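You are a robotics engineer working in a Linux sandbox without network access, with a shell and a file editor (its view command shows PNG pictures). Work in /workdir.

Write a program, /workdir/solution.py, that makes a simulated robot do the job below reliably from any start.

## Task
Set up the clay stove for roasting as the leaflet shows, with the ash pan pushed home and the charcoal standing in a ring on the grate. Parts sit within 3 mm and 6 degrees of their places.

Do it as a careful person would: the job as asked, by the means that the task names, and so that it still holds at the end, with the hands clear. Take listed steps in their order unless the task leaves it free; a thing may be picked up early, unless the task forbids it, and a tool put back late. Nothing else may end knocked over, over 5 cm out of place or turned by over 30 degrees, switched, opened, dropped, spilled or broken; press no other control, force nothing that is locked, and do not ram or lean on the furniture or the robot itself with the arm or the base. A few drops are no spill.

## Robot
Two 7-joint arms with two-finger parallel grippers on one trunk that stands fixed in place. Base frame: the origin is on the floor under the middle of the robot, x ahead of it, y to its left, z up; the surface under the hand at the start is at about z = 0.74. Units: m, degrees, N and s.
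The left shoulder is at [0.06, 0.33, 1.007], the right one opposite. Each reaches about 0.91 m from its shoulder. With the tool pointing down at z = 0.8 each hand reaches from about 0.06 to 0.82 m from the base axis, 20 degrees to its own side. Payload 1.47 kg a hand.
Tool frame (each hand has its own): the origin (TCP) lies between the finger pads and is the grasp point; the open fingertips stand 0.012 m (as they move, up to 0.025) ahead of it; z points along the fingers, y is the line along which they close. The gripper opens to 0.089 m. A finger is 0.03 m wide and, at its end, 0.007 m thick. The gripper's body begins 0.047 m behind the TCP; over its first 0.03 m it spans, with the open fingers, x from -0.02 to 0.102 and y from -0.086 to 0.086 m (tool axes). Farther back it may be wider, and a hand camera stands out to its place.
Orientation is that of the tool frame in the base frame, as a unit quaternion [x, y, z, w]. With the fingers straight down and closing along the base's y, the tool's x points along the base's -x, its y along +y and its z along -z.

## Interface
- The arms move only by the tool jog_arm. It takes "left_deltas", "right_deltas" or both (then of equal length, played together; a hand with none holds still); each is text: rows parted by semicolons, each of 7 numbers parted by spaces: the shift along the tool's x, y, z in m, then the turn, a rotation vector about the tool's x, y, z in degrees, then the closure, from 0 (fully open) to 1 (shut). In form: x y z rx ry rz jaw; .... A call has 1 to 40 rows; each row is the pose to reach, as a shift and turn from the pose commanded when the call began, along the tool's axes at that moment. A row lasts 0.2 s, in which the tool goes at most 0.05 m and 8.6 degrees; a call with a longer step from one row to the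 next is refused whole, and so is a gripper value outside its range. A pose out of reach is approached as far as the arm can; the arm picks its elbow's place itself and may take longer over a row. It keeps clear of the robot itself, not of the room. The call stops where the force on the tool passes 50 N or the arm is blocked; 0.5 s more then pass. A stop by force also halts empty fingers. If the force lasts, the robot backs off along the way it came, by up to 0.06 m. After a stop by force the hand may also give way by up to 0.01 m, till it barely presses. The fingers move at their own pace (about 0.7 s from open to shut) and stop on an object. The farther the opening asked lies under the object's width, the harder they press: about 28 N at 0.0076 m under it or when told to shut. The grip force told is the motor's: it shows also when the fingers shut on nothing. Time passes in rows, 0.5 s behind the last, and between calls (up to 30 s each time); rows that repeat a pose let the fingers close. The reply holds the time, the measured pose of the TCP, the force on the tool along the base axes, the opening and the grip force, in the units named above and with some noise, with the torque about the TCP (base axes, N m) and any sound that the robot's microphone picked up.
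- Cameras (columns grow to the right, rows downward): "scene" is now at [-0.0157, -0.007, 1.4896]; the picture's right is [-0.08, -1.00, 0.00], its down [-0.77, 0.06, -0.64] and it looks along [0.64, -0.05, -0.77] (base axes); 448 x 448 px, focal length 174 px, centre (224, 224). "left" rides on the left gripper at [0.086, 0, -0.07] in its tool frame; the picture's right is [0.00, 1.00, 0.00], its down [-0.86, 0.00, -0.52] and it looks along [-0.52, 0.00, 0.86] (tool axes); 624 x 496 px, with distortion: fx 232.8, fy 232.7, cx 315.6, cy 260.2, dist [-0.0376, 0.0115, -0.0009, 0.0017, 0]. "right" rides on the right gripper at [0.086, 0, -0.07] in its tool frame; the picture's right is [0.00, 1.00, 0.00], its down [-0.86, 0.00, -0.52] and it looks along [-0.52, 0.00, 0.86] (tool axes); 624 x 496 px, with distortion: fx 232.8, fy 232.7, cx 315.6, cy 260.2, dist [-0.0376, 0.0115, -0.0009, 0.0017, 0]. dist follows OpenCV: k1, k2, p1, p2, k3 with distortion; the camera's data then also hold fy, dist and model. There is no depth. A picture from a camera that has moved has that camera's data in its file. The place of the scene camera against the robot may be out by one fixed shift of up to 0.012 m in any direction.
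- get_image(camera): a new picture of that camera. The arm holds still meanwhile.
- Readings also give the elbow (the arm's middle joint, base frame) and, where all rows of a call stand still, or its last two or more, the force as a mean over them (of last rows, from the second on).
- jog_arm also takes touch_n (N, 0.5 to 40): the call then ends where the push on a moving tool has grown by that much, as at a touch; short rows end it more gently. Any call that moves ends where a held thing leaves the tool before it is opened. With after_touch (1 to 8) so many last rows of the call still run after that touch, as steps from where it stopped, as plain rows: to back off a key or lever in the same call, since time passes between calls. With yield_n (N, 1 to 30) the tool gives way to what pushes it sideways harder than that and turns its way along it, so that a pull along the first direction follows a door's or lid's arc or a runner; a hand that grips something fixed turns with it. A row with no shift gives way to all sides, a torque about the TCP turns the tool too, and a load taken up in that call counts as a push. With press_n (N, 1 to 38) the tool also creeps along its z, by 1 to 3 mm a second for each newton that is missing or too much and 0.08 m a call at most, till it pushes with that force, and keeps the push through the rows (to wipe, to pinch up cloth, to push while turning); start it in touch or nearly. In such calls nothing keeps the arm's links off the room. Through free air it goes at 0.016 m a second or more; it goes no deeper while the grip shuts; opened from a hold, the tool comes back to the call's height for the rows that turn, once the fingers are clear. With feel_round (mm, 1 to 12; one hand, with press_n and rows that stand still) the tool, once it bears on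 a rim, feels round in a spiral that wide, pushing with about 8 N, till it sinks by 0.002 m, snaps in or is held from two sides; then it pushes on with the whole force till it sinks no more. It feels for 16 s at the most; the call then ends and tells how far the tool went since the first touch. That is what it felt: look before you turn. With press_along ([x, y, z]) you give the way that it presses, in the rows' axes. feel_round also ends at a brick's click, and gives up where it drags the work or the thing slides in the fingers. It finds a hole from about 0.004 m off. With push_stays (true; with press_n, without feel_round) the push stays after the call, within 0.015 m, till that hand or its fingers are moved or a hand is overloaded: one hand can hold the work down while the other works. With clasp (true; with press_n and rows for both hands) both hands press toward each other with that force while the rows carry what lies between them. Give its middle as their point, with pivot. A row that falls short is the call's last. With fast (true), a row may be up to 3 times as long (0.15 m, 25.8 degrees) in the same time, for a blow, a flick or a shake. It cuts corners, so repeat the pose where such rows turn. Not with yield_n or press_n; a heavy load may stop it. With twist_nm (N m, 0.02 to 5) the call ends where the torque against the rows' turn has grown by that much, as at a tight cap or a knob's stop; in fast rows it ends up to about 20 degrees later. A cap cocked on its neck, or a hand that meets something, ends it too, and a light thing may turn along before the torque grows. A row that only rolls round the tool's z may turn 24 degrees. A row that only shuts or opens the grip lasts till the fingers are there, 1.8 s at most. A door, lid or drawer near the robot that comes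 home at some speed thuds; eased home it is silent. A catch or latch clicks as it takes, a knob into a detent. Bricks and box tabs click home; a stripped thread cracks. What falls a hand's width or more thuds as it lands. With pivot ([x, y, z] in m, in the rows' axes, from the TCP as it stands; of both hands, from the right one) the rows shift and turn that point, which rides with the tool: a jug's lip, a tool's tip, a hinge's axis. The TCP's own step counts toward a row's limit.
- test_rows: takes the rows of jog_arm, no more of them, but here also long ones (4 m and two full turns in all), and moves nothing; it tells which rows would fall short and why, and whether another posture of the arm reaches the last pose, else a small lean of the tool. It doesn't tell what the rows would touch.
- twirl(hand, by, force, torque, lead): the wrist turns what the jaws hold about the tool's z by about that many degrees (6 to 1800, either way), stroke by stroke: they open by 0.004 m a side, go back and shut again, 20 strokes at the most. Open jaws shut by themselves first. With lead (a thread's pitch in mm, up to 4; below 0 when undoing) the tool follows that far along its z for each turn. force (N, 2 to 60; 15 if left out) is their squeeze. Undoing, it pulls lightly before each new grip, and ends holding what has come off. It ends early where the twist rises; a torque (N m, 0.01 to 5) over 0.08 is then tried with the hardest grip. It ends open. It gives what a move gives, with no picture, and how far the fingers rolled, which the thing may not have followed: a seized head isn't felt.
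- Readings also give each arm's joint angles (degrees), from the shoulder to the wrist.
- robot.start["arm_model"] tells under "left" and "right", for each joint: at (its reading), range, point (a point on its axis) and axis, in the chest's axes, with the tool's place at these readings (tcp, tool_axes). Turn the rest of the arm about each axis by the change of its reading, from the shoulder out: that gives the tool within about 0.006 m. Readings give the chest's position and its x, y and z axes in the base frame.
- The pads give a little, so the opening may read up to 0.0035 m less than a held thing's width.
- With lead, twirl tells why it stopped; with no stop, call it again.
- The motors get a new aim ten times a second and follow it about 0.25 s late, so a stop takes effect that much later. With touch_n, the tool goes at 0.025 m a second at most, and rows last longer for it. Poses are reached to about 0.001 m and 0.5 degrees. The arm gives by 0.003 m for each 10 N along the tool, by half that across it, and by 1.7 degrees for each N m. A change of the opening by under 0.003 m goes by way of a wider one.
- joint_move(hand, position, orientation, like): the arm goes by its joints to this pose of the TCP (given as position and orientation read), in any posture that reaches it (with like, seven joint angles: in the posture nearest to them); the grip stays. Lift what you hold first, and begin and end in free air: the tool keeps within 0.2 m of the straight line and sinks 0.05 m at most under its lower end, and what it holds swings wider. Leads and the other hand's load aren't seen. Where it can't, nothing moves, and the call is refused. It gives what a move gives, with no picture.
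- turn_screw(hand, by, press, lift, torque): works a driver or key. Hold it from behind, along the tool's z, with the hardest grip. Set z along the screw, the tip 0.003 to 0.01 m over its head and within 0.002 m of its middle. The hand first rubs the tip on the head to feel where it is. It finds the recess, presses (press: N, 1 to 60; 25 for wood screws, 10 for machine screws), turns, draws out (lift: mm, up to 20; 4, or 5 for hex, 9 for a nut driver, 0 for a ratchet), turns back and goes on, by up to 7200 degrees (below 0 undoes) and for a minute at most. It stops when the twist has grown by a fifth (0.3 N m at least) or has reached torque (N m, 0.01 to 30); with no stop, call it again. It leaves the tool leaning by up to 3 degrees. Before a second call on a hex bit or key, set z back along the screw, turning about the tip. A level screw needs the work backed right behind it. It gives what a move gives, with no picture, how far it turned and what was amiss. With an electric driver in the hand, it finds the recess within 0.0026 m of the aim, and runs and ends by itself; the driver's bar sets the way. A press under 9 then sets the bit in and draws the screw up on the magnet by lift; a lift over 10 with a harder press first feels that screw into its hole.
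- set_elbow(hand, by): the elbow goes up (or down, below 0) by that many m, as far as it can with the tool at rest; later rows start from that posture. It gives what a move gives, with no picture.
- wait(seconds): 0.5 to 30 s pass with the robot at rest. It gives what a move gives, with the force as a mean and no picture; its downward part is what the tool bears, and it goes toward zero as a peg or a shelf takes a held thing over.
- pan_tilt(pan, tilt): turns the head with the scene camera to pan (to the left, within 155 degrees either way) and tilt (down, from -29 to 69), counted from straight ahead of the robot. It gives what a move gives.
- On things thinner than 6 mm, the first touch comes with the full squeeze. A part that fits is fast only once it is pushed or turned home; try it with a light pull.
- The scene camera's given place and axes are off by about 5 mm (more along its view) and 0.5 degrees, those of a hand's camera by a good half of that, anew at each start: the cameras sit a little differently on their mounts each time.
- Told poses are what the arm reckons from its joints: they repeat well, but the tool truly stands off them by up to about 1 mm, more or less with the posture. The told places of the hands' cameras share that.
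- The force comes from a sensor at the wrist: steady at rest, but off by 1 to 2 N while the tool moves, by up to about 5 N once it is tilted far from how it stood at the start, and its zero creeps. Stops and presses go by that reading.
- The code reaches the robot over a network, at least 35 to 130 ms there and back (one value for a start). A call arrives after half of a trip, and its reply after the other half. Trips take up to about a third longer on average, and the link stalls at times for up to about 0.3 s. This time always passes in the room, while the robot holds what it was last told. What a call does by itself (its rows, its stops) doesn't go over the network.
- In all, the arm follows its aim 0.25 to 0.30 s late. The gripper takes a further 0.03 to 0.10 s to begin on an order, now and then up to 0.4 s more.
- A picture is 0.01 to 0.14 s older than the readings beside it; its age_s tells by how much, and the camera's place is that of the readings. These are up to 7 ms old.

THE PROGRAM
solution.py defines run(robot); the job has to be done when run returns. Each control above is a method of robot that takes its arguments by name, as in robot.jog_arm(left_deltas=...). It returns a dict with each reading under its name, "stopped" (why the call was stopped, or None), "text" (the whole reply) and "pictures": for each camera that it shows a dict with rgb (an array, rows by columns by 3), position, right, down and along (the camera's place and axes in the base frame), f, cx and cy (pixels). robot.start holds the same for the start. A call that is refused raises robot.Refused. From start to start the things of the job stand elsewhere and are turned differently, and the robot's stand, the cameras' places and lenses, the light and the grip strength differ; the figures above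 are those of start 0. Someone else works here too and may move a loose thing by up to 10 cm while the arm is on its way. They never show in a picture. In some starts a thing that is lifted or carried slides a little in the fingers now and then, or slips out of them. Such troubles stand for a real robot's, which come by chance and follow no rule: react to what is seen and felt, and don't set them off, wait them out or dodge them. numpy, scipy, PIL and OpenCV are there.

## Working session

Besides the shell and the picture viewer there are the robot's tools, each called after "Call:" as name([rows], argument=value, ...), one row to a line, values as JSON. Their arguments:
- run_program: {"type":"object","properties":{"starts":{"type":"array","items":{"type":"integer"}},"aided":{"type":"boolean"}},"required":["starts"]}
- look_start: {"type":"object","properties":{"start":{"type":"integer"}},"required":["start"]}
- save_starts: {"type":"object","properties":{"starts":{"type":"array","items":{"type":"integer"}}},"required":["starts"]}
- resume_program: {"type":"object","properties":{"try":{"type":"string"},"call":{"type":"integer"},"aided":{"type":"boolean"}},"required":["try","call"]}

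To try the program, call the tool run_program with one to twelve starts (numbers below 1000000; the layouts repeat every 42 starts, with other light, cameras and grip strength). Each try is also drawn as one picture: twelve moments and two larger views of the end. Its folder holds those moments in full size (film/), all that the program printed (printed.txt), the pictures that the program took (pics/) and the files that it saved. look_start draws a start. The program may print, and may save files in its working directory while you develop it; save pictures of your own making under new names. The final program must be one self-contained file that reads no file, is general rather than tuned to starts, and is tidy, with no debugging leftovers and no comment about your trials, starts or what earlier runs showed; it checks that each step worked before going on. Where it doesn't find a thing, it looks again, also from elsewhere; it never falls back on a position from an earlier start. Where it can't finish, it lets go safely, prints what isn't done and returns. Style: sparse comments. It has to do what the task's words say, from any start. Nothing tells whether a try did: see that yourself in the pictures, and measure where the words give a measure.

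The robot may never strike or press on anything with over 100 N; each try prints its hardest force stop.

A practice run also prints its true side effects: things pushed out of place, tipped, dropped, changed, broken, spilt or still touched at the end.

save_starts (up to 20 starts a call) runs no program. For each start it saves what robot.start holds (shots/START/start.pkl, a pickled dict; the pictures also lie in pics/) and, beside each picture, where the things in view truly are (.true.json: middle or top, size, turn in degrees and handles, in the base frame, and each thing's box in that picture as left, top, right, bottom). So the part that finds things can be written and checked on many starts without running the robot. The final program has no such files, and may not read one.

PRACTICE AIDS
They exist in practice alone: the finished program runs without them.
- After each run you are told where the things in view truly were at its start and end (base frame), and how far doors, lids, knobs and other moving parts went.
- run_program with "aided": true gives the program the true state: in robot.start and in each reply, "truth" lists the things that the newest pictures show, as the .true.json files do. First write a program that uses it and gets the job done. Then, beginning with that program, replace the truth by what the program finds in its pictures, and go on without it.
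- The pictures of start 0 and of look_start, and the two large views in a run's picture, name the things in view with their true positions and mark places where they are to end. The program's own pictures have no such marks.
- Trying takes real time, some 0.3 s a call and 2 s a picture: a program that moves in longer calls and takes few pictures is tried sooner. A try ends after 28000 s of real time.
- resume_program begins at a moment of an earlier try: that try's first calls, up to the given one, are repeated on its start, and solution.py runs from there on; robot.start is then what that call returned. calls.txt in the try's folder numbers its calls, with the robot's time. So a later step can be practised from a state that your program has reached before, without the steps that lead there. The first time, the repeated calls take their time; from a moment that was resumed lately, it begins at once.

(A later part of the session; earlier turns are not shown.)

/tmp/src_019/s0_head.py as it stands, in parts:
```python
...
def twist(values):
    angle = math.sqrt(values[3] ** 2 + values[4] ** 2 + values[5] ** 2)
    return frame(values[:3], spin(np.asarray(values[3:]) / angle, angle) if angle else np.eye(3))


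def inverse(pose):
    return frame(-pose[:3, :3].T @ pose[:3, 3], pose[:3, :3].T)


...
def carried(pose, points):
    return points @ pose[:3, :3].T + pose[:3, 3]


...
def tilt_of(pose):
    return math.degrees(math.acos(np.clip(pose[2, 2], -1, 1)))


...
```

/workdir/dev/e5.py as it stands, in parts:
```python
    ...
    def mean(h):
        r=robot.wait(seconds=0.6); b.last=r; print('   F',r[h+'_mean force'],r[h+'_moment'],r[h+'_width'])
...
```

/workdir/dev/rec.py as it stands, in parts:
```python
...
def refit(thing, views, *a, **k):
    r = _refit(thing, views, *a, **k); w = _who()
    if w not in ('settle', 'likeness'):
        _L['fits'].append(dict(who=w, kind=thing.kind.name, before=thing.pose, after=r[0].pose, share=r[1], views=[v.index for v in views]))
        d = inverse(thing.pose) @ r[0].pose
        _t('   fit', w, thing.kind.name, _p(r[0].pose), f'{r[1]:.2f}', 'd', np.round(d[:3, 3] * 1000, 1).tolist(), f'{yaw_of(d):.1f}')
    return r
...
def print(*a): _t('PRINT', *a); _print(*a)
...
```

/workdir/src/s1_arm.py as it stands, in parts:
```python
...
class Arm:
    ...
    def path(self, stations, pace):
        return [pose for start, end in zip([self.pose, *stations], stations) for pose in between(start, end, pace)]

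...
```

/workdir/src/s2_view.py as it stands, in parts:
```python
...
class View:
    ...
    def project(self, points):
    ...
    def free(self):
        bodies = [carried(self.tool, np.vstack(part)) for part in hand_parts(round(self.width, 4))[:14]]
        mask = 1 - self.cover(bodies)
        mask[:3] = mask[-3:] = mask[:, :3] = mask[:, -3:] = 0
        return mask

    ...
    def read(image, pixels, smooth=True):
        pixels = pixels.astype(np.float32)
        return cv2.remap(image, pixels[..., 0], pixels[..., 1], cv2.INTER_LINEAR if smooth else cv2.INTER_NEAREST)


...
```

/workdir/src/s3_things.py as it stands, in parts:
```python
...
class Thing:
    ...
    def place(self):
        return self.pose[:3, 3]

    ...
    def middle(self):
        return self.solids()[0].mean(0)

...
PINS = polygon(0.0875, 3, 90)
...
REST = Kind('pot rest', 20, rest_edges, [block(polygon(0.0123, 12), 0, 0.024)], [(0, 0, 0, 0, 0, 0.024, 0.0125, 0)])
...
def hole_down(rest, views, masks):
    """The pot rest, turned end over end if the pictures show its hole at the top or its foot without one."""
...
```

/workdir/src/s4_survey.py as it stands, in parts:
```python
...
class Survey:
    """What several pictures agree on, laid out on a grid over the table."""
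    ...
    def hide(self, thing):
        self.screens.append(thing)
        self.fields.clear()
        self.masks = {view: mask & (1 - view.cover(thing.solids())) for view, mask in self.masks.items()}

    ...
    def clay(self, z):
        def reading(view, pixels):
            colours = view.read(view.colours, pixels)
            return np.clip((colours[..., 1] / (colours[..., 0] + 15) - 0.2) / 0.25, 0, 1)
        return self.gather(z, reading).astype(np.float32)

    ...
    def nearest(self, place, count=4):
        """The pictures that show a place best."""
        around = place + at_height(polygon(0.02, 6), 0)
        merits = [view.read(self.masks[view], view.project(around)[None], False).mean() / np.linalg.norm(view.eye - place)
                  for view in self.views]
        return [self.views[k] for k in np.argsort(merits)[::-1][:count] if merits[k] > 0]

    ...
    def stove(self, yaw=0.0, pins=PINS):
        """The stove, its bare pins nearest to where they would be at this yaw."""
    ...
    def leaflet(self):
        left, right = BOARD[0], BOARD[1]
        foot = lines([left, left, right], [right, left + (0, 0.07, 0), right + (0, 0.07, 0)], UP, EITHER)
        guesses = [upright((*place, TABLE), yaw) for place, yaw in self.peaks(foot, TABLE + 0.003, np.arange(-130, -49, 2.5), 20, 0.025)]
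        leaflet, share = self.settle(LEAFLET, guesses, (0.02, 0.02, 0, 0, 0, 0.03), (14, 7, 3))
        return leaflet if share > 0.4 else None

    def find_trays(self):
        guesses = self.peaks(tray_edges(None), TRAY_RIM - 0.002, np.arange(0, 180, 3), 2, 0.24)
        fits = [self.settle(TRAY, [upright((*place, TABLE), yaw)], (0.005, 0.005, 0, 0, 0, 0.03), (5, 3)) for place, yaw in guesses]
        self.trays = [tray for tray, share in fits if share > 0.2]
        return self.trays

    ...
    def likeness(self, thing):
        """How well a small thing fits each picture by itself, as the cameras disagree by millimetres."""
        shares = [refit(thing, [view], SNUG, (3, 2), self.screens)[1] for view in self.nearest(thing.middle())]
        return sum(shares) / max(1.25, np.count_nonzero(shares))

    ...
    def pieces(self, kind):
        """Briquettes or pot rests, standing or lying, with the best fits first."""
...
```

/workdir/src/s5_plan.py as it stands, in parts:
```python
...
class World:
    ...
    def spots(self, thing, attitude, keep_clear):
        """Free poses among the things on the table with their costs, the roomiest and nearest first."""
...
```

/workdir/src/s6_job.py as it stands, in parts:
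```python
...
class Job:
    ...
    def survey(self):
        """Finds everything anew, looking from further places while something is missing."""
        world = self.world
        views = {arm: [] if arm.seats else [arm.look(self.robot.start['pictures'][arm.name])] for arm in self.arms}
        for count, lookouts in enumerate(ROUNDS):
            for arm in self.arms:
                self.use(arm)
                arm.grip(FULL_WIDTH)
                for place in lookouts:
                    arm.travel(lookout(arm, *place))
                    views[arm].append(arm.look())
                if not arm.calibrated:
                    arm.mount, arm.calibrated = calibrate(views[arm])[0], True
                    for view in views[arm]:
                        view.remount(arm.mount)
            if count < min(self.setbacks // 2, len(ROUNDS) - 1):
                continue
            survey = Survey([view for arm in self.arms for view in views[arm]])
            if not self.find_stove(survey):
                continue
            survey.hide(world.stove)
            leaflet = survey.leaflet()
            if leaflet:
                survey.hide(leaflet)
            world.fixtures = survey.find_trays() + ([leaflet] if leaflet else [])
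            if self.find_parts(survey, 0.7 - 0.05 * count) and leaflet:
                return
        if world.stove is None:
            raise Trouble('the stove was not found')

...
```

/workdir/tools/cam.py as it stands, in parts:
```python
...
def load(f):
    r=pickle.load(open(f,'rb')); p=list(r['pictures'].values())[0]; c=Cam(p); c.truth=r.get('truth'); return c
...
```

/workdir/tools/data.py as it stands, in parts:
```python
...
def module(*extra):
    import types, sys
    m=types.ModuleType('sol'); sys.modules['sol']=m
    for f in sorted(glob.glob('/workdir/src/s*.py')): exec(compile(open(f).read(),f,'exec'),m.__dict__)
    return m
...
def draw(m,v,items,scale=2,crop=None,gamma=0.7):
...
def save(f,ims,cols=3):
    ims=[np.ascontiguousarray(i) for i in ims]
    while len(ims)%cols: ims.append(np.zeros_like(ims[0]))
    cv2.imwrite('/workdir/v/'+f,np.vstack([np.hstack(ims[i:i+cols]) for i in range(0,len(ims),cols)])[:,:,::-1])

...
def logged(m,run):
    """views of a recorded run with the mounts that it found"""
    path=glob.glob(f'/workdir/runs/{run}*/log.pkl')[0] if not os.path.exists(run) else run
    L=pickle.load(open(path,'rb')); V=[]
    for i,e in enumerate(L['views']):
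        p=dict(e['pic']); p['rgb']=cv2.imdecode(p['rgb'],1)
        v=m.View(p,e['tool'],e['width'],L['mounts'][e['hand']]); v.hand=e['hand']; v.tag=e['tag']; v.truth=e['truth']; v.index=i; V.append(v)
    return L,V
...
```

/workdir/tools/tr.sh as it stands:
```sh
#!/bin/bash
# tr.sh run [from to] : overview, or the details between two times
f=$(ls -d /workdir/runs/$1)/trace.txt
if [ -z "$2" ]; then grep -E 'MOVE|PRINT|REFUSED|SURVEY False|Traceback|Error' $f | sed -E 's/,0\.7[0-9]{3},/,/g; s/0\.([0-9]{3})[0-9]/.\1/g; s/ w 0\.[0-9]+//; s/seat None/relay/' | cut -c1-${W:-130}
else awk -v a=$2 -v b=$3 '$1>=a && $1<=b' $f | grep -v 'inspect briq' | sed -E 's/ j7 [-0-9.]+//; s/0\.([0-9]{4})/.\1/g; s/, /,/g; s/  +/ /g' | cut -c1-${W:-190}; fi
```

```bash
cd /workdir; bash tools/tr.sh 026_start14 679 700 | cut -c1-135; bash tools/tr.sh 026_start14 859 871 | cut -c1-135; bash tools/tr.sh 026_start14 1211 1242 | grep -v '#' | cut -c1-135; cat src/s4_survey.py
```

```text
 679.0 #327 probe l [.5373,.0275,.9793] w .0312 F [-0.1,-0.1,0.2] M [0.01,-0.01,0.0] 
 679.0 view 70 l set_down
 679.0 fit in_hand [0.4,-0.1,4.4] [0.0,-0.0,-0.0] [0.59,0.59,0.59,0.59,0.59,0.25,0.25]
 679.0 fit see_stove stove (.5428,-.0127,.7400,-23.2) 0.99 d [0.2,0.7,0.0] 0.0
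 679.0 INJECT 4 [0. 0. 0. 0. 0. .1222]
 683.9 #329 probe l [.5377,.0283,.8928] w .0312 F [0.2,-0.2,0.5] M [0.0,-0.03,-0.02] TOUCH
 685.0 #330 grip l [.5377,.0283,.8927] w 0.038 F [-0.2,-0.4,0.3] M [0.02,-0.03,0.0] 
 686.8 #331 slide l [.5374,.0274,1.0246] w 0.038 F [-0.1,0.0,0.1] M [0.0,-0.01,-0.01] 
 688.1 #332 grip l [.5376,.0274,1.025] w .0888 F [-0.1,-0.1,0.4] M [0.02,-0.03,0.0] 
 689.6 #333 travel l [.4962,0.0,1.0254] w .0888 F [-0.2,0.2,0.3] M [-0.02,0.03,-0.04] 
 689.6 view 71 l inspect
 689.6 fit see_stove stove (.5426,-.0129,.7400,-23.2) 1.00 d [-0.2,-0.3,0.0] 0.0
 689.6 fit best_fit briquette (.5758,.0112,.8280,37.7) 0.96 d [0.1,-0.6,0.0] 0.9
 689.6 fit best_fit briquette (.5376,.0284,.8280,101.9) 1.00 d [0.6,0.0,0.0] 5.2
 689.6 fit best_fit briquette (.5051,.0035,.8280,157.5) 1.00 d [-0.1,-0.3,0.0] 0.7
 689.6 fit best_fit briquette (.5098,-.0377,.8280,-143.0) 1.00 d [0.1,0.3,0.0] 0.2
 689.6 fit best_fit briquette (.5469,-.0542,.8280,-84.5) 1.00 d [0.5,-0.6,0.0] -1.3
 689.6 MOVE briquette left (.5376,.0284,.8280,101.9) -> (.5377,.0278,.8280,96.8) seat 4 pitch 0 w 0.031 cost 1.6 0.1s
 691.2 #335 grip l [.4962,-.0001,1.0254] w 0.038 F [-0.3,-0.1,0.2] M [0.01,0.01,-0.02] 
 692.7 #336 travel l [.5386,0.029,1.0253] w 0.038 F [-0.2,-0.1,0.4] M [0.02,-0.04,-0.01] 
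 693.8 #337 slide l [.5376,.0279,.9829] w 0.038 F [-0.2,0.0,0.7] M [0.0,-0.04,0.0] 
 696.1 #338 probe l [.5379,.0279,.9389] w 0.038 F [-0.2,-0.1,0.5] M [0.02,-0.03,0.01] 
 696.1 view 72 l take
 696.1 fit best_fit briquette (.5387,.0286,.8280,103.9) 1.00 d [0.0,-1.1,0.0] 1.9
 696.1 fit best_fit briquette (.5387,.0286,.8280,105.6) 1.00 d [-0.4,-1.0,0.0] -16.3
 696.1 fit best_fit briquette (.5387,.0287,.8280,101.6) 1.00 d [0.4,-1.0,0.0] 19.6
 698.7 #340 probe l [.5397,.0278,.9058] w 0.038 F [-0.6,0.3,1.9] M [-0.01,-0.04,-0.01] TOUCH
 698.7 PRINT Looking again,as the fingers met something over the briquette.
 859.3 #415 travel l [.5544,.0332,1.0257] w .0888 F [-0.4,-0.4,0.3] M [0.08,-0.08,0.0] 
 859.3 view 102 l inspect
 859.3 fit see_stove stove (.5418,-.0136,.7400,-23.2) 1.00 d [-0.4,0.1,0.0] 0.3
 859.3 fit best_fit briquette (.5828,-.0308,.8280,-22.7) 1.00 d [3.5,0.3,0.0] 0.5
 859.3 fit best_fit briquette (.5758,.0101,.8280,37.2) 1.00 d [0.3,-1.4,0.0] 0.4
 859.3 fit best_fit briquette (.5370,.0277,.8280,102.7) 0.98 d [0.6,-0.1,0.0] 5.9
 859.3 fit best_fit briquette (.5044,.0029,.8280,156.5) 1.00 d [-0.1,-0.3,0.0] -0.3
 859.3 fit best_fit briquette (.5092,-.0384,.8280,-142.1) 1.00 d [-0.0,0.3,0.0] 1.1
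 859.3 fit best_fit briquette (.5462,-.0548,.8280,-83.8) 1.00 d [0.5,-0.6,0.0] -0.6
 859.3 MOVE briquette left (.5370,.0277,.8280,102.7) -> (.5370,.0272,.8280,96.8) seat 4 pitch 0 w 0.031 cost 1.6 0.1s
 860.8 #417 grip l [.5546,0.033,1.0259] w .0384 F [-0.2,-0.4,0.2] M [0.06,-0.05,0.0] 
 864.2 #418 travel l [.5367,.0272,1.0247] w 0.038 F [-0.4,-0.3,0.2] M [0.04,-0.07,0.0] 
 865.3 #419 slide l [.5369,.0273,.9822] w 0.038 F [-0.3,-0.3,0.3] M [0.04,-0.05,-0.01] 
 867.7 #420 probe l [.5372,.0273,.9387] w 0.038 F [-0.1,-0.2,0.3] M [0.02,-0.02,0.0] 
 867.7 view 103 l take
 867.7 fit best_fit briquette (.5384,.0285,.8280,103.9) 1.00 d [0.4,-1.5,0.0] 1.2
 867.7 fit best_fit briquette (.5384,.0285,.8280,105.9) 1.00 d [-0.1,-1.6,0.0] -16.8
 867.7 fit best_fit briquette (.5383,.0285,.8280,101.2) 1.00 d [0.9,-1.2,0.0] 18.5
 870.5 #422 probe l [.5389,.0276,0.906] w 0.038 F [-0.4,-0.3,1.3] M [0.04,-0.06,0.0] TOUCH
 870.5 PRINT Looking again,as the fingers met something over the briquette.
1211.7 view 142 r inspect
1211.7 fit see_stove stove (.5418,-.0149,.7400,-23.3) 0.99 d [-0.7,-0.3,0.0] -0.2
1211.7 fit best_fit briquette (.5798,-.0312,.8280,-23.2) 1.00 d [0.3,0.0,0.0] 0.1
1211.7 fit best_fit briquette (.5759,.0088,.8280,40.0) 1.00 d [0.5,-1.4,0.0] 3.3
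1211.7 fit best_fit briquette (.5369,.0267,.8280,101.9) 0.96 d [0.9,0.0,0.0] 5.2
1211.7 fit best_fit briquette (.5043,.0016,.8280,156.7) 0.98 d [-0.0,-0.4,0.0] -0.1
1211.7 fit best_fit briquette (.5090,-.0397,.8280,-143.3) 0.98 d [0.1,0.2,0.0] -0.1
1211.7 fit best_fit briquette (.5462,-.0560,.8280,-83.6) 0.96 d [0.3,-0.5,0.0] -0.4
1211.7 fit best_fit pot rest (.4554,-.0259,.8900,-23.3) 1.00 d [0.7,-0.4,0.0] -0.0
1211.7 fit best_fit pot rest (.5945,-.0851,.8900,-23.3) 1.00 d [0.3,0.0,0.0] -0.0
1211.7 NO MOVE
1211.7 PRINT Looking again,as there is no way on with the pot rest.
1217.1 view 143 l survey
1219.4 view 144 l survey
1220.9 view 145 l survey
1223.3 view 146 l survey
1225.5 view 147 r survey
1228.5 view 148 r survey
1230.1 view 149 r survey
1232.3 view 150 r survey
1241.2 view 151 r inspect
1241.2 fit see_stove stove (.5417,-.0117,.7400,-23.4) 1.00 d [0.3,2.8,0.0] -0.3
1241.2 fit best_fit briquette (.5793,-.0283,.8280,-23.5) 0.98 d [0.1,-0.4,0.0] -0.2
1241.2 fit best_fit briquette (.5759,.0114,.8280,36.6) 0.96 d [0.3,-1.9,0.0] -0.1
1241.2 fit best_fit briquette (.5371,.0294,.8280,101.2) 0.90 d [0.3,-0.2,0.0] 4.6
1241.2 fit best_fit briquette (.5043,.0044,.8280,157.3) 1.00 d [-0.3,0.1,0.0] 0.6
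1241.2 fit best_fit briquette (.5089,-.0368,.8280,-142.9) 1.00 d [0.3,0.5,0.0] 0.5
1241.2 fit best_fit briquette (.5461,-.0531,.8280,-83.2) 1.00 d [0.7,-0.4,0.0] 0.1
1241.2 fit best_fit pot rest (.4553,-.0234,.8900,-23.4) 1.00 d [1.1,-1.3,0.0] 0.0
1241.2 fit best_fit pot rest (.5942,-.0822,.8900,-23.4) 1.00 d [0.4,-0.1,0.0] 0.0
1241.2 SURVEY False stov(0.542,-0.012,-23) tray(0.620,-0.373,-0) tray(0.622,0.277,91) leaf(0.861,-0.330,-88) gril(0.642,-0.354,86)


# ---------------------------------------------------------------- finding the things

LOOSE = (0.006, 0.006, 0, 0, 0, 0.2)
SNUG = (0.002, 0.002, 0, 0, 0, 0.1)
TABLE_REACH = (0.42, 0.61)


def floor_at(place, trays):
    inside = any(np.all(np.abs(carried(inverse(tray.pose), np.r_[place[:2], 0])[:2]) < TRAY_OUTLINE[2]) for tray in trays)
    return TRAY_FLOOR if inside else TABLE


class Survey:
    """What several pictures agree on, laid out on a grid over the table."""

    STEP = 0.003
    GRID = np.stack(np.meshgrid(np.arange(0.1, 1.1, STEP), np.arange(-0.9, 0.9, STEP), indexing='ij'), -1)

    def __init__(self, views):
        self.views, self.trays = views, []
        self.screens, self.fields, self.masks = [], {}, {view: view.free for view in views}

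    def hide(self, thing):
        self.screens.append(thing)
        self.fields.clear()
        self.masks = {view: mask & (1 - view.cover(thing.solids())) for view, mask in self.masks.items()}

    def gather(self, z, reading):
        """The mean, over the pictures that see it, of a reading for each grid point at height z."""
        points = np.dstack([self.GRID, np.full(self.GRID.shape[:2], z)]).astype(np.float32)
        total, weights = 0, 0.3
        for view in self.views:
            pixels = view.project(points)
            seen = cv2.erode(view.read(self.masks[view], pixels, False), np.ones((3, 3), np.uint8))
            weight = seen * np.minimum(1, 0.4 ** 3 / (np.sum((points - view.eye) ** 2, -1) + 1e-6) ** 1.5)
            total, weights = total + weight * reading(view, pixels), weights + weight
        return total / weights

    def clay(self, z):
        def reading(view, pixels):
            colours = view.read(view.colours, pixels)
            return np.clip((colours[..., 1] / (colours[..., 0] + 15) - 0.2) / 0.25, 0, 1)
        return self.gather(z, reading).astype(np.float32)

    def soot(self, z):
        def reading(view, pixels):
            light = cv2.GaussianBlur(view.colours[..., 0], (0, 0), 1.5)
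            around = cv2.morphologyEx(light, cv2.MORPH_CLOSE, np.ones((51, 51), np.uint8))
            return view.read(np.clip((0.75 - light / (around + 5)) / 0.3, 0, 1), pixels)
        return self.gather(z, reading).astype(np.float32)

    def field(self, z):
        """Edges at height z, as complex numbers of twice their normal's angle."""
        def reading(view, pixels):
            light = view.read(np.log(cv2.GaussianBlur(view.colours[..., 0], (0, 0), 0.8) + 10), pixels)
            slope = cv2.Sobel(light, -1, 0, 1) + 1j * cv2.Sobel(light, -1, 1, 0)
            return slope ** 2 / (np.abs(slope) ** 2 + 0.1)
        if z not in self.fields:
            self.fields[z] = ndimage.gaussian_filter(self.gather(z, reading), 0.8).astype(np.complex64)
        return self.fields[z]

    def cell(self, places):
        index = np.round((np.asarray(places)[..., :2] - self.GRID[0, 0]) / self.STEP).astype(int)
        return index[..., 0] * self.GRID.shape[1] + index[..., 1]

    def support(self, edges, z, places, yaws):
        """How well level edges at height z are borne out, for each yaw and place."""
        lengths = np.linalg.norm(edges[:, 3:5] - edges[:, :2], axis=1)
        marks = np.linspace(0, lengths.sum(), 61)[1:] - lengths.sum() / 120
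        which = np.searchsorted(np.cumsum(lengths), marks)
        along = (edges[which, 3:5] - edges[which, :2]) @ (1, 1j) / lengths[which]
        points = edges[which, 3:5] @ (1, 1j) - along * (np.cumsum(lengths)[which] - marks)
        field, cells, scores = self.field(z).ravel(), self.cell(places), []
        for turn in np.exp(1j * np.radians(yaws)):
            steps = self.cell(self.GRID[0, 0] + np.c_[(points * turn).real, (points * turn).imag])
            scores.append((field.take(cells[:, None] + steps, mode='clip') @ -np.conj(along * turn) ** 2).real / len(steps))
        return np.array(scores)

    def spots(self, layer, inner, outer, count):
        """Where a layer is high between the radii of inner and low between those of outer."""
        reach = np.arange(-round(outer[1] / self.STEP), round(outer[1] / self.STEP) + 1) * self.STEP
        radius = np.hypot(*np.meshgrid(reach, reach))
        plus, minus = ((radius >= low) & (radius <= high) for low, high in (inner, outer))
        score = cv2.filter2D(layer, -1, plus / plus.sum() - minus / minus.sum())
        peaks = (score == ndimage.maximum_filter(score, 2 * round(inner[1] / self.STEP) + 3)) & (score > 0.15)
        if len(self.trays) == 2:
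            middle = (self.trays[0].place + self.trays[1].place) / 2
            peaks &= np.all(np.abs(self.GRID - middle[:2]) < TABLE_REACH, -1)
        return self.GRID[peaks][np.argsort(-score[peaks])[:count]]

    def nearest(self, place, count=4):
        """The pictures that show a place best."""
        around = place + at_height(polygon(0.02, 6), 0)
        merits = [view.read(self.masks[view], view.project(around)[None], False).mean() / np.linalg.norm(view.eye - place)
                  for view in self.views]
        return [self.views[k] for k in np.argsort(merits)[::-1][:count] if merits[k] > 0]

    def peaks(self, edges, z, yaws, count, gap):
        """The best places and yaws anywhere for level edges, at least gap apart."""
        places = self.GRID[::2, ::2].reshape(-1, 2)
        scores = self.support(edges, z, places, yaws)
        best, found = scores.max(0), []
        for _ in range(count):
            k = best.argmax()
            found.append((places[k], yaws[scores[:, k].argmax()]))
            best[np.linalg.norm(places - places[k], axis=1) < gap] = -1
        return found

    def settle(self, kind, poses, leeway, reaches, **options):
        """The best fit among some guesses, with its share."""
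        fits = [(Thing(kind, pose), 0.0) for pose in poses[:1]]
        for pose in poses:
            thing = Thing(kind, pose)
            views = self.nearest(thing.middle(), 4 if kind in (BRIQUETTE, REST) else 6)
            if views:
                fits.append(refit(thing, views, leeway, reaches, self.screens, **options))
        return max(fits, key=lambda fitted: fitted[1], default=(None, 0.0))

    def stove(self, yaw=0.0, pins=PINS):
        """The stove, its bare pins nearest to where they would be at this yaw."""
        guesses = [upright((*place, TABLE)) for place in self.spots(self.clay(TABLE + 0.15), (0.08, 0.097), (0.105, 0.125), 3)]
        stove, share = self.settle(STOVE, guesses, (0.01, 0.01, 0, 0, 0, 0), (10, 5, 3), edges=lambda eye: stove_edges(eye, []))
        if share < 0.4:
            return None
        track = stove.place + at_height(polygon(0.0875, 360, yaw - 60), 0.152)
        total, weights = 0, 0.1
        for view in self.nearest(stove.place + 0.15 * UP, 6):
            pixels = view.project(track)[None]
            colours, seen = view.read(view.colours, pixels)[0], view.read(view.free, pixels, False)[0]
            red = colours[:, 1] / (colours[:, 0] + 15)
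            total, weights = total + (ndimage.median_filter(red, 21, mode='wrap') - red) * seen, weights + seen
        dips = ndimage.gaussian_filter1d(total / weights, 1.5, mode='wrap')
        if len(pins):
            yaw += sum(np.roll(dips, -round(bearing(pin)))[:120] for pin in pins).argmax() - 60
        return self.settle(STOVE, [upright(stove.place, yaw)], (0.003, 0.003, 0, 0, 0, 0.03), (3, 2),
                           edges=lambda eye: stove_edges(eye, pins))[0]

    def leaflet(self):
        left, right = BOARD[0], BOARD[1]
        foot = lines([left, left, right], [right, left + (0, 0.07, 0), right + (0, 0.07, 0)], UP, EITHER)
        guesses = [upright((*place, TABLE), yaw) for place, yaw in self.peaks(foot, TABLE + 0.003, np.arange(-130, -49, 2.5), 20, 0.025)]
        leaflet, share = self.settle(LEAFLET, guesses, (0.02, 0.02, 0, 0, 0, 0.03), (14, 7, 3))
        return leaflet if share > 0.4 else None

    def find_trays(self):
        guesses = self.peaks(tray_edges(None), TRAY_RIM - 0.002, np.arange(0, 180, 3), 2, 0.24)
        fits = [self.settle(TRAY, [upright((*place, TABLE), yaw)], (0.005, 0.005, 0, 0, 0, 0.03), (5, 3)) for place, yaw in guesses]
        self.trays = [tray for tray, share in fits if share > 0.2]
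        return self.trays

    def standing(self, place, yaw=0.0):
        return upright((*place[:2], floor_at(place, self.trays)), yaw)

    def grate(self):
        guesses = [self.standing(place) for place in self.spots(self.clay(TRAY_RIM + 0.002), (0, 0.06), (0.07, 0.085), 3)]
        grate, share = self.settle(GRATE, guesses, (0.01, 0.01, 0, 0, 0, 0), (8, 4), edges=lambda eye: grate_edges(eye)[:-len(GRATE_HOLES)])
        if share < 0.4:
            return None, 0.0
        return self.settle(GRATE, [self.standing(grate.place, yaw) for yaw in range(0, 60, 6)], SNUG, (2.5, 2))

    def grill(self):
        guesses = self.peaks(grill_edges(None), TRAY_FLOOR + 0.003, np.arange(0, 180, 6), 12, 0.008)
        return self.settle(GRILL, [self.standing(place, yaw) for place, yaw in guesses], LOOSE, (4, 2.5, 2))

    def likeness(self, thing):
        """How well a small thing fits each picture by itself, as the cameras disagree by millimetres."""
        shares = [refit(thing, [view], SNUG, (3, 2), self.screens)[1] for view in self.nearest(thing.middle())]
        return sum(shares) / max(1.25, np.count_nonzero(shares))

    def pan_resting(self, attitude):
        handle, body = (carried(attitude, solid) for solid in PAN.solids[::-1])
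        handle, low, high = handle.mean(0), body.min(0), body.max(0)
        top = loop(rectangle(low[0], high[0], low[1], high[1]) - handle[:2], 0, EITHER)
        guesses, yaws = [], np.arange(0, 360, 4)
        for place in self.spots(self.clay(TRAY_FLOOR + handle[2]), (0, 0.009), (0.021, 0.03), 10):
            yaw = yaws[self.support(top, TRAY_FLOOR + high[2] - 0.003, place[None], yaws).argmax()]
            middle = place - carried(upright((0, 0, 0), yaw), handle)[:2]
            guesses.append(upright((*middle, max(floor_at(part, self.trays) for part in (middle, place))), yaw) @ attitude)
        thing = self.settle(PAN, guesses, LOOSE, (5, 3, 2))[0]
        return thing, self.likeness(thing) if thing else 0.0

    def pan(self):
        """The ash pan, whichever way up it is."""
        fits = [self.pan_resting(PAN_ON_TABLE[0])]
        if fits[0][1] < 0.6:
            fits += map(self.pan_resting, PAN_ON_TABLE[1:] + [halfway(PAN)])
        return max(fits, key=lambda fitted: fitted[1])

    def pieces(self, kind):
        """Briquettes or pot rests, standing or lying, with the best fits first."""
        if kind is BRIQUETTE:
            places = self.spots(self.soot(TABLE + 0.024), (0, 0.014), (0.034, 0.045), 16)
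        else:
            places = self.spots(self.clay(TABLE + 0.015), (0, 0.009), (0.021, 0.03), 10)
        fits = []
        for place in places:
            guesses = [self.standing(place, yaw) for yaw in np.arange(0, kind.period, 20)]
            thing = self.settle(kind, guesses, LOOSE, (6, 3, 2))[0]
            share = self.likeness(thing)
            if share < 0.85:
                guesses = [self.standing(place, yaw) @ halfway(kind) for yaw in range(0, 360 if kind is REST else 180, 30)]
                other = self.settle(kind, guesses, LOOSE, (6, 3, 2))[0]
                if self.likeness(other) > share + 0.05:
                    thing, share = other, self.likeness(other)
            fits.append((hole_down(thing, self.views, self.masks.values()) if kind is REST else thing, share))
        return sorted(fits, key=lambda fitted: -fitted[1])


def facing_door(stove, view):
    """The stove turned by the thirds that put the pan's rails where a view from above shows them, or None."""
    across, along = np.meshgrid(np.arange(-0.046, 0.0461, 0.001), np.arange(-0.032, 0.0321, 0.002))
    floor = np.dstack([across, along, np.full_like(across, 0.017)])
    poses, marks = [stove.pose @ upright((0, 0, 0), turn) for turn in (0, 120, 240)], []
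    for pose in poses:
        profile = np.log(view.read(view.colours, view.project(carried(pose, floor)))[..., 0] + 8).mean(0)
        marks.append(np.abs(ndimage.gaussian_filter1d(profile, 1.2, order=2))[np.abs(np.abs(across[0]) - 0.0335) < 0.007].mean())
    return Thing(STOVE, poses[np.argmax(marks)]) if max(marks) > 1.8 * np.median(marks) else None
```

```bash
cd /workdir; cat > /tmp/a.py <<'E'
import sys; sys.path.insert(0,'/workdir/tools')
from data import *
m=module()
L,V=logged(m,'026_start14')
vs=[v for v in V[143:151]]
S=m.Survey(vs); st=S.stove(-23,[m.PINS[0]]); S.hide(st); lf=S.leaflet(); S.hide(lf); S.find_trays()
print(S.spots(S.clay(m.TABLE + 0.015), (0, 0.009), (0.021, 0.03), 10))
for t,sh in S.pieces(m.REST): print(t.place.round(4),round(m.tilt_of(t.pose)),round(sh,2))
p=np.array([0.405,-0.258,0.752]); ims=[]
for v in V[143:175]:
    if v.tag!='survey': continue
    px=v.project(p)
    if 10<px[0]<614 and 10<px[1]<486 and np.linalg.norm(v.eye-p)<0.62:
        print(v.index,px.round(),round(np.linalg.norm(v.eye-p),2),v.free[int(px[1]),int(px[0])])
        ims.append(draw(m,v,[],4,(px[0],px[1],30)))
save('a.png',ims,6)
E
python /tmp/a.py
```

```text
[[ 0.403 -0.261]
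 [ 0.493 -0.126]
 [ 0.97  -0.654]
 [ 0.46  -0.651]
 [ 0.772 -0.651]
 [ 0.859 -0.651]
 [ 0.706 -0.651]
 [ 0.805 -0.651]
 [ 0.397 -0.651]
 [ 0.895 -0.651]]
[ 0.4989 -0.1185  0.7523] 90 0.62
[ 0.4052 -0.2601  0.764 ] 180 0.56
[ 0.9782 -0.6618  0.7523] 90 0.36
[ 0.7648 -0.6673  0.7523] 90 0.34
[ 0.6977 -0.6642  0.7523] 90 0.26
[ 0.8111 -0.664   0.7523] 90 0.25
[ 0.4117 -0.656   0.7523] 90 0.2
[ 0.4497 -0.6575  0.7523] 90 0.2
[ 0.8604 -0.6534  0.74  ] 0 0.15
[ 0.8939 -0.6516  0.74  ] 0 0.12
143 [548.  88.] 0.57 1
144 [542. 337.] 0.62 1
147 [367. 253.] 0.41 1
148 [347. 432.] 0.57 1
149 [244. 409.] 0.55 1
150 [260. 292.] 0.53 1
156 [340. 287.] 0.48 1
157 [274. 254.] 0.42 1
158 [310. 483.] 0.59 0
159 [260. 292.] 0.53 1
161 [394.  31.] 0.5 1
162 [474. 257.] 0.5 1
165 [444. 291.] 0.45 1
166 [390. 409.] 0.55 1
167 [216. 410.] 0.55 0
168 [259. 293.] 0.53 1
```

View /workdir/v/a.png

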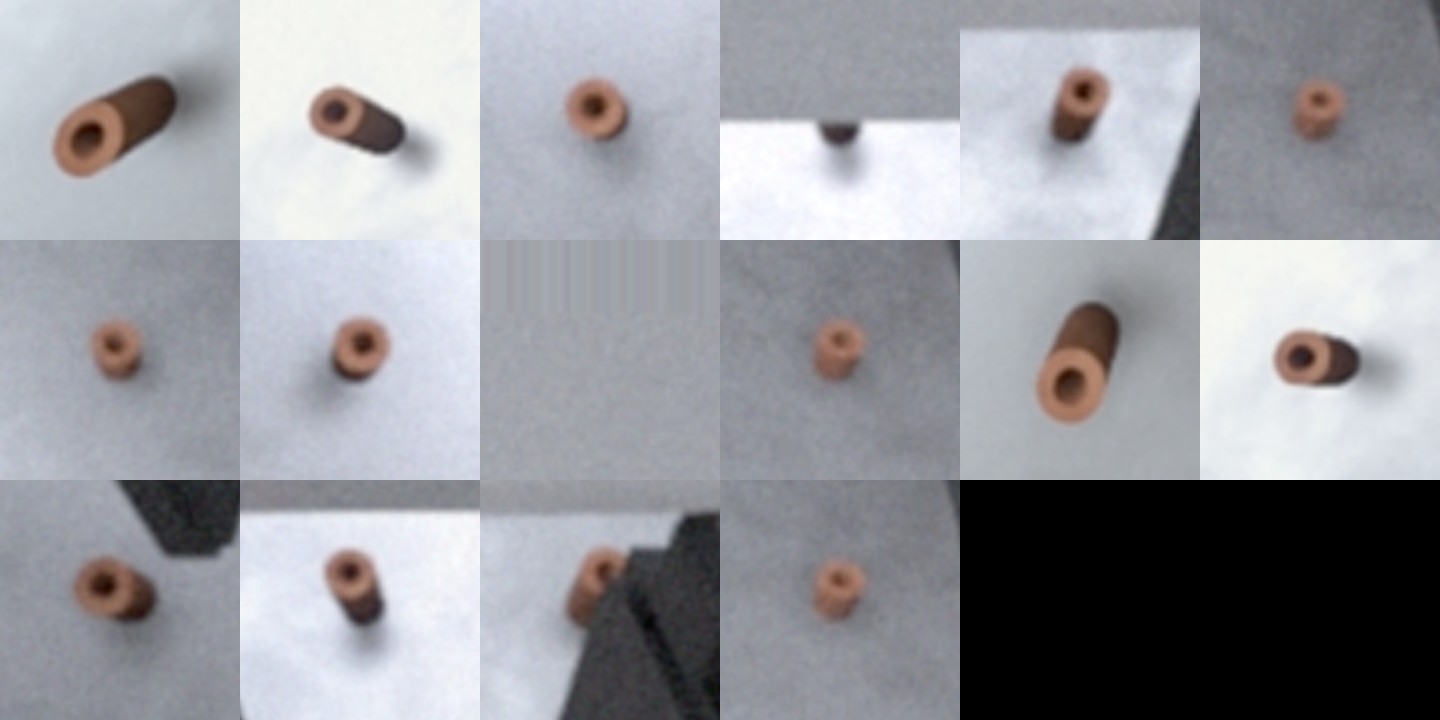

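```bash
cd /workdir; python - <<'E'
p='src/s4_survey.py'; s=open(p).read()
a='''            share = self.likeness(thing)
            if share < 0.85:
'''
b='''            share = self.likeness(thing)
            if kind is REST and (turned := hole_down(thing, self.views, self.masks.values())) is not thing:
                thing, share = turned, max(share, self.likeness(turned))
            if share < 0.85:
'''
assert a in s; s=s.replace(a,b)
a='''                    thing, share = other, self.likeness(other)
            fits.append((hole_down(thing, self.views, self.masks.values()) if kind is REST else thing, share))
'''
b='''                    thing = hole_down(other, self.views, self.masks.values()) if kind is REST else other
                    share = self.likeness(other)
            fits.append((thing, share))
'''
assert a in s; s=s.replace(a,b)
open(p,'w').write(s)
E
cat > /tmp/a.py <<'E'
import sys; sys.path.insert(0,'/workdir/tools')
from data import *
m=module()
L,V=logged(m,'026_start14')
for vs in (V[143:151],[v for v in V[143:175] if v.tag=='survey']):
    S=m.Survey(vs); st=S.stove(-23,[m.PINS[0]]); S.hide(st); lf=S.leaflet(); S.hide(lf); S.find_trays()
    for t,sh in S.pieces(m.REST)[:4]:
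        print(t.place.round(4),round(m.tilt_of(t.pose)),round(sh,2),[(v.index,round(m.refit(t,[v],m.SNUG,(3,2),S.screens)[1],2)) for v in S.nearest(t.middle())])
E
python /tmp/a.py
```

```text
[ 0.4052 -0.2601  0.764 ] 180 0.71 [(147, 0.84), (150, 0.47), (149, 0.55), (143, 0.97)]
[ 0.4989 -0.1185  0.7523] 90 0.62 [(147, 0.77), (148, 0.0), (149, 0.0)]
[ 0.9782 -0.6618  0.7523] 90 0.36 [(149, 0.44)]
[ 0.7648 -0.6673  0.7523] 90 0.34 [(149, 0.3), (148, 0.37)]
[ 0.5026 -0.123   0.7523] 90 0.69 [(157, 0.66), (147, 0.54), (165, 0.84), (161, 0.71)]
[ 0.4058 -0.2607  0.764 ] 180 0.69 [(147, 1.0), (157, 0.65), (156, 0.5), (162, 0.61)]
[ 0.7812 -0.6612  0.7523] 90 0.29 [(167, 0.14), (149, 0.15), (156, 0.3), (158, 0.31)]
[ 0.8316 -0.6625  0.7523] 90 0.26 [(167, 0.26), (149, 0.3), (156, 0.28), (158, 0.21)]
```

```bash
cd /workdir; sed -i 's/0.7 - 0.05 \* count/0.7 - 0.08 * count/' src/s6_job.py; cat > /tmp/a.py <<'E'
import sys; sys.path.insert(0,'/workdir/tools')
from data import *
m=module()
NAME={'ash pan':'ash pan','grate':'clay grate','briquette':'charcoal briquette','pot rest':'pot rest','grill':'round grill'}
MID={'ash pan':(0,0,0.013),'grate':(0,0,.017),'briquette':(0,0,.0265),'pot rest':(0,0,.012),'grill':(0,0,.014)}
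rows=[]; keep=[]
for path in sorted(glob.glob('/workdir/runs/02[0-6]*/log.pkl')):
    L=pickle.load(open(path,'rb'))
    for f in L['fits']:
        if f['who']=='in_hand':
            e=L['views'][f['views'][0]]
            T=[t for t in e['truth'] or [] if t['name']==NAME[f['kind']]]
            if not T: continue
            b=m.carried(e['tool']@f['before'],np.array(MID[f['kind']])); a=m.carried(e['tool']@m.twist(f['values'])@f['before'],np.array(MID[f['kind']]))
            t=min(T,key=lambda t:np.linalg.norm(t['centre']-b)); c=np.array(t['centre'])
            if np.linalg.norm(c-b)>.03: continue
            R=e['tool'][:3,:3]
            rows.append((f['kind'],path.split('/')[-2],f['views'][0],(c-b)@R*1000,(a-b)@R*1000,f['share'],t.get('tilt')))
            keep.append(dict(run=path.split('/')[-2],f=f,e=e,mount=L['mounts'][e['hand']],c=c,mid=np.array(MID[f['kind']])))
pickle.dump(keep,open('/tmp/inhand.pkl','wb'))
for k in NAME:
    r=[x for x in rows if x[0]==k]; err=np.array([x[4]-x[3] for x in r])
    print(k,len(r),'mean err',err.mean(0).round(1),'sd',err.std(0).round(1),'slid>2mm',sum(np.linalg.norm(x[3])>2.5 for x in r))
    for x in r:
        if np.linalg.norm(x[4]-x[3])>2.6 or (k=='ash pan' and np.linalg.norm(x[3])>2.5): print('   ',x[1],x[2],'true',x[3].round(1),'est',x[4].round(1),'%.2f'%x[5],x[6])
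E
python /tmp/a.py
```

```text
ash pan 45 mean err [ 1.4 -0.1  2.7] sd [2.7 0.6 7.6] slid>2mm 21
    020_start10 31 true [-0.5  0.3  3.8] est [ 0.6 -0.  -1.2] 0.92 3
    021_start17 15 true [ -7.3   0.2 -14.8] est [-0.8  0.   2.7] 0.72 12
    021_start17 26 true [ -7.1   0.1 -15. ] est [ 0.  -0.1  0.9] 0.50 12
    021_start17 45 true [ -6.5   0.  -14.2] est [-1.1 -0.1  2.5] 0.57 11
    021_start17 64 true [ -6.1  -0.1 -13.4] est [-0.1 -0.1  0.7] 0.57 11
    021_start17 91 true [ -6.2   0.6 -12.1] est [-0.9  0.   2.1] 0.68 10
    021_start17 119 true [ -5.    0.2 -13.6] est [-0.1  0.1  2. ] 0.80 10
    021_start17 130 true [ -6.7  -0.3 -13.7] est [-1.2  0.   2.2] 0.68 10
    021_start17 149 true [ -5.3   0.7 -12.1] est [-0.9  0.   2.9] 0.92 9
    021_start17 168 true [ -4.6  -0.5 -11. ] est [-0.3  0.1  2.2] 0.87 9
    021_start17 195 true [ -3.9   0.3 -10.8] est [-0.6  0.   2. ] 0.87 8
    021_start17 222 true [ -3.9   0.6 -10.4] est [-0.9  0.   3.1] 0.86 8
    021_start19 17 true [ 1.9 -0.9  4.8] est [ 0.3 -0.  -0.6] 0.80 4
    021_start21 18 true [2.6 0.6 3.8] est [ 1.7 -0.1 -1.5] 0.70 3
    021_start28 15 true [ 1.1  2.  -0.8] est [-0.5 -0.   3.2] 0.86 0
    021_start29 14 true [-2.3 -0.2  1.2] est [ 0.4 -0.1  0.8] 0.81 0
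    021_start60 25 true [ 1.7 -0.2 -1.6] est [-1.2  0.1  4.4] 0.82 0
    022_start13 16 true [ 0.8 -0.  -0.2] est [-0.6  0.1  2.7] 0.74 0
    022_start30 17 true [2.1 0.3 5.8] est [ 0.8 -0.  -1.6] 0.89 5
    022_start31 24 true [-1.9 -1.2  1.3] est [0.1 0.  0.7] 0.81 0
    022_start35 24 true [-2.2 -0.6  0.7] est [ 0.5 -0.1 -0.9] 0.88 0
    022_start36 12 true [ 3.3 -0.   6.3] est [ 2.2 -0.  -2.3] 0.90 5
    025_start24 27 true [-1.4  1.1  0.6] est [ 0.5 -0.  -1.1] 0.88 0
    025_start41 52 true [ 3.5 -0.4  3.4] est [-0.3 -0.1  2.9] 0.63 4
    026_start14 43 true [ 1.4 -0.2 -2. ] est [0.6 0.  1.4] 0.79 0
    026_start2 27 true [2.7 0.1 5.9] est [ 2.3  0.1 -3. ] 0.78 5
    026_start36 23 true [4.5 0.3 8.3] est [0.2 0.  0.3] 0.64 7
grate 33 mean err [0.1 0.1 0.9] sd [0.7 0.5 0.6] slid>2mm 4
briquette 200 mean err [ 0.2 -0.1  0.6] sd [0.6 0.6 0.5] slid>2mm 20
pot rest 97 mean err [ 0.1  0.  -0.1] sd [1.5 0.6 1.1] slid>2mm 2
    021_start19 47 true [-0.   0.5  1. ] est [-1.7  0.   2.9] 1.00 0
    021_start22 53 true [ 0.8 -0.4  0.3] est [-1.5 -0.   3.3] 0.35 0
    022_start24 151 true [ 1.2 -1.4  1.5] est [-5.6  0.   4.7] 0.65 1
    025_start24 73 true [ 1.4 -0.9  1.2] est [-8.3 -0.2  6.8] 0.59 0
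    026_start27 86 true [ 0.5 -1.  -0. ] est [ 1.9  0.1 -1.9] 0.97 0
grill 33 mean err [-0.3 -0.3  0.5] sd [0.4 0.5 0.5] slid>2mm 4
```

```bash
cd /workdir; cat > /tmp/a.py <<'E'
import sys; sys.path.insert(0,'/workdir/tools')
from data import *
m=module()
first=True
for path in sorted(glob.glob('/workdir/runs/0[12]*/log.pkl')):
    L=pickle.load(open(path,'rb'))
    if 'fits' not in L or '021_start17' in path: continue
    for f in L['fits']:
        if f['who']=='in_hand' and f['kind']=='ash pan':
            e=L['views'][f['views'][0]]
            T=[t for t in e['truth'] or [] if t['name']=='ash pan']
            if not T: continue
            t=T[0]
            if first: print(t); first=False
            P=e['tool']@f['before']; d=m.carried(m.inverse(P),np.array(t['centre']))-(0,0,.013)
            A=e['tool']@m.twist(f['values'])@f['before']; est=(m.inverse(P)@A)[:3,3]
            tilt=t.get('tilt') or 0
            print(path.split('/')[-2],'centre moved',(d*1000).round(1),'tilt',tilt,'-> residual z %.1f'%(d[2]*1000+76*np.sin(np.radians(tilt))),'est',(est*1000).round(1),'%.2f'%f['share'])
E
python /tmp/a.py
```

```text
{'name': 'ash pan', 'centre': [0.429, -0.081, 0.821], 'size': [0.056, 0.178, 0.026], 'yaw': -90.0, 'tilt': 0, 'foot_top_z': [0.808, 0.835]}
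012_start0 centre moved [-1.2  1.5 -0.5] tilt 0 -> residual z -0.5 est [ 0.1  1.6 -3.7] 0.76
013_start1 centre moved [-0.4  0.4 -0.3] tilt 0 -> residual z -0.3 est [ 0.  -0.3 -1.1] 0.55
013_start2 centre moved [ 0.3  0.2 -0.2] tilt 0 -> residual z -0.2 est [-0.  -1.4 -1. ] 0.67
013_start3 centre moved [-1.5  1.  -0.2] tilt 1 -> residual z 1.2 est [-0.   0.9 -0.8] 0.61
013_start9 centre moved [-0.2  1.6 -0.1] tilt 0 -> residual z -0.1 est [-0.   0.3 -1.4] 0.77
015_start13 centre moved [0.3 1.  0.4] tilt 0 -> residual z 0.4 est [ 0.  -0.1 -0.2] 0.72
015_start15 centre moved [-0.2  0.7  0.5] tilt 0 -> residual z 0.5 est [ 0.  -0.3 -0.2] 0.91
015_start24 centre moved [-0.5  2.1 -0.3] tilt 0 -> residual z -0.3 est [ 0.1  1.3 -0.6] 0.57
015_start26 centre moved [ 0.1  1.7 -0.3] tilt 0 -> residual z -0.3 est [ 0.   0.  -0.4] 0.85
015_start32 centre moved [-1.1  1.2  0.5] tilt 0 -> residual z 0.5 est [ 0.   0.5 -1.3] 0.63
015_start34 centre moved [-0.6 -1.   0.3] tilt 0 -> residual z 0.3 est [-0.1  0.6 -1.4] 0.73
015_start37 centre moved [ 0.4 -0.3 -0.4] tilt 0 -> residual z -0.4 est [ 0.1 -0.8 -0.3] 0.86
015_start4 centre moved [ 0.8 -1.7 -0.7] tilt 0 -> residual z -0.7 est [ 0.   1.8 -2.2] 0.75
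015_start40 centre moved [-0.1  0.9 -0.2] tilt 0 -> residual z -0.2 est [ 0.   0.2 -0.8] 0.69
015_start41 centre moved [ 0.9 -1.1  0.3] tilt 0 -> residual z 0.3 est [ 0.  -0.9 -0.2] 0.79
015_start5 centre moved [-0.4  1.  -2.5] tilt 3 -> residual z 1.5 est [ 0.  -0.4 -0.3] 0.78
015_start5 centre moved [-0.   1.4 -5.6] tilt 4 -> residual z -0.3 est [-0.1  1.5 -2. ] 0.79
015_start5 centre moved [0.4 0.7 0.3] tilt 0 -> residual z 0.3 est [-0.  -0.1 -1.2] 0.82
019_start11 centre moved [0.1 2.6 0.5] tilt 0 -> residual z 0.5 est [ 0.  -0.8 -0.3] 0.95
019_start12 centre moved [-1.2  1.1 -0.7] tilt 0 -> residual z -0.7 est [ 0.2  3.2 -3.3] 0.81
019_start14 centre moved [-0.6 -1.3  0.8] tilt 0 -> residual z 0.8 est [-0.  -0.7  0.2] 0.81
019_start15 centre moved [0.1 0.6 0.8] tilt 0 -> residual z 0.8 est [-0.  -2.5  0.2] 0.78
019_start16 centre moved [-0.1  1.4  0.2] tilt 0 -> residual z 0.2 est [ 0.  -1.9  0.3] 0.64
019_start5 centre moved [0.5 2.6 0.4] tilt 0 -> residual z 0.4 est [ 0.1 -0.6 -0.1] 0.89
019_start6 centre moved [-0.9 -0.3 -0.6] tilt 0 -> residual z -0.6 est [ 0.  -0.1 -0.6] 0.72
019_start7 centre moved [-0.4  1.1 -0.2] tilt 0 -> residual z -0.2 est [ 0.  -2.2 -0. ] 0.86
019_start79 centre moved [-0.5  2.5  0.1] tilt 0 -> residual z 0.1 est [ 0.  -0.9  0.1] 0.96
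019_start8 centre moved [0.1 2.4 0.9] tilt 0 -> residual z 0.9 est [-0.  -0.4  0.7] 0.96
020_start10 centre moved [-0.3  2.2 -3.1] tilt 3 -> residual z 0.9 est [ 0.  -1.1  0.8] 0.92
021_start19 centre moved [ 0.9  0.5 -5.1] tilt 4 -> residual z 0.2 est [ 0.  -0.5  0.4] 0.80
021_start20 centre moved [ 0.3 -2.   0.9] tilt 0 -> residual z 0.9 est [ 0.  -0.7 -0.6] 0.93
021_start21 centre moved [-0.6 -0.5 -4.5] tilt 3 -> residual z -0.5 est [ 0.1 -2.2  0.6] 0.70
021_start22 centre moved [ 0.6  1.8 -0.4] tilt 0 -> residual z -0.4 est [-0.1  0.3 -0.6] 0.78
021_start23 centre moved [-0.1  0.9 -0.8] tilt 0 -> residual z -0.8 est [-0.  -0.2  0. ] 0.82
021_start25 centre moved [-0.6  1.6  0.9] tilt 0 -> residual z 0.9 est [ 0.  -0.2  0. ] 0.69
021_start27 centre moved [-0.   0.8  0.3] tilt 0 -> residual z 0.3 est [-0.  -0.6  1.3] 0.77
021_start28 centre moved [-2.  -1.4  0.2] tilt 0 -> residual z 0.2 est [ 0.   1.9 -2.6] 0.86
021_start29 centre moved [0.2 2.6 0. ] tilt 0 -> residual z 0.0 est [ 0.1  0.  -0.9] 0.81
021_start60 centre moved [ 0.2 -2.2  0.6] tilt 0 -> residual z 0.6 est [-0.1  3.1 -3.3] 0.82
021_start7 centre moved [-0.3  2.2 -0.3] tilt 0 -> residual z -0.3 est [ 0.2  0.1 -0.8] 0.86
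022_start13 centre moved [ 0.  -0.8 -0.2] tilt 0 -> residual z -0.2 est [-0.1  1.9 -2.1] 0.74
022_start17 centre moved [ 0.1 -0.2  1.2] tilt 0 -> residual z 1.2 est [-0.  -0.1 -0.2] 0.70
022_start24 centre moved [-0.8  0.8 -0.1] tilt 1 -> residual z 1.2 est [ 0.  -1.1 -0.1] 0.91
022_start30 centre moved [-0.3  0.9 -6.1] tilt 5 -> residual z 0.5 est [ 0.  -1.5  1. ] 0.89
022_start31 centre moved [ 1.2  2.3 -0.2] tilt 0 -> residual z -0.2 est [-0.   0.2 -0.7] 0.81
022_start33 centre moved [-0.8  1.1  0.3] tilt 0 -> residual z 0.3 est [ 0.  -1.1  0.4] 0.89
022_start35 centre moved [0.6 2.2 0.5] tilt 0 -> residual z 0.5 est [ 0.1 -0.9  0.5] 0.88
022_start36 centre moved [ 0.   0.1 -7.1] tilt 5 -> residual z -0.5 est [ 0. -3.  1.] 0.90
022_start38 centre moved [ 1.  -0.3 -0.3] tilt 1 -> residual z 1.0 est [ 0.1 -0.6 -0.2] 0.90
022_start39 centre moved [ 0.7  0.3 -0.3] tilt 0 -> residual z -0.3 est [ 0.  -0.8 -0.4] 0.84
022_start52 centre moved [ 0.2 -0.2 -0.2] tilt 1 -> residual z 1.2 est [ 0.1 -2.7  0.2] 0.84
022_start59 centre moved [0.1 1.1 0.1] tilt 0 -> residual z 0.1 est [-0.  -0.1 -0.5] 0.71
025_start24 centre moved [-1.1  1.6  0.1] tilt 0 -> residual z 0.1 est [ 0.  -1.   0.7] 0.88
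025_start27 centre moved [-0.3 -1.9 -1. ] tilt 1 -> residual z 0.3 est [-0.  -0.2 -1.2] 0.83
025_start32 centre moved [-1.2  0.8 -0.3] tilt 0 -> residual z -0.3 est [ 0.1 -0.4 -0.7] 0.82
025_start41 centre moved [ 0.4 -1.5 -4.6] tilt 4 -> residual z 0.7 est [ 0.1  1.6 -2.4] 0.63
025_start8 centre moved [ 0.2 -0.3 -0.3] tilt 0 -> residual z -0.3 est [ 0.  -0.6 -0.8] 0.94
026_start14 centre moved [ 0.2 -2.2  1.1] tilt 0 -> residual z 1.1 est [-0.   0.1 -1.5] 0.79
026_start2 centre moved [-0.1  0.4 -6.4] tilt 5 -> residual z 0.2 est [-0.1 -3.4  1.6] 0.78
026_start2 centre moved [ 0.1  0.7 -0. ] tilt 0 -> residual z -0.0 est [-0.1 -0.9  0.3] 0.85
026_start24 centre moved [-1.   0.3  0.1] tilt 0 -> residual z 0.1 est [ 0.  -1.3  0.6] 0.88
026_start36 centre moved [-0.3 -0.1 -9.4] tilt 7 -> residual z -0.2 est [-0.  -0.  -0.3] 0.64
```

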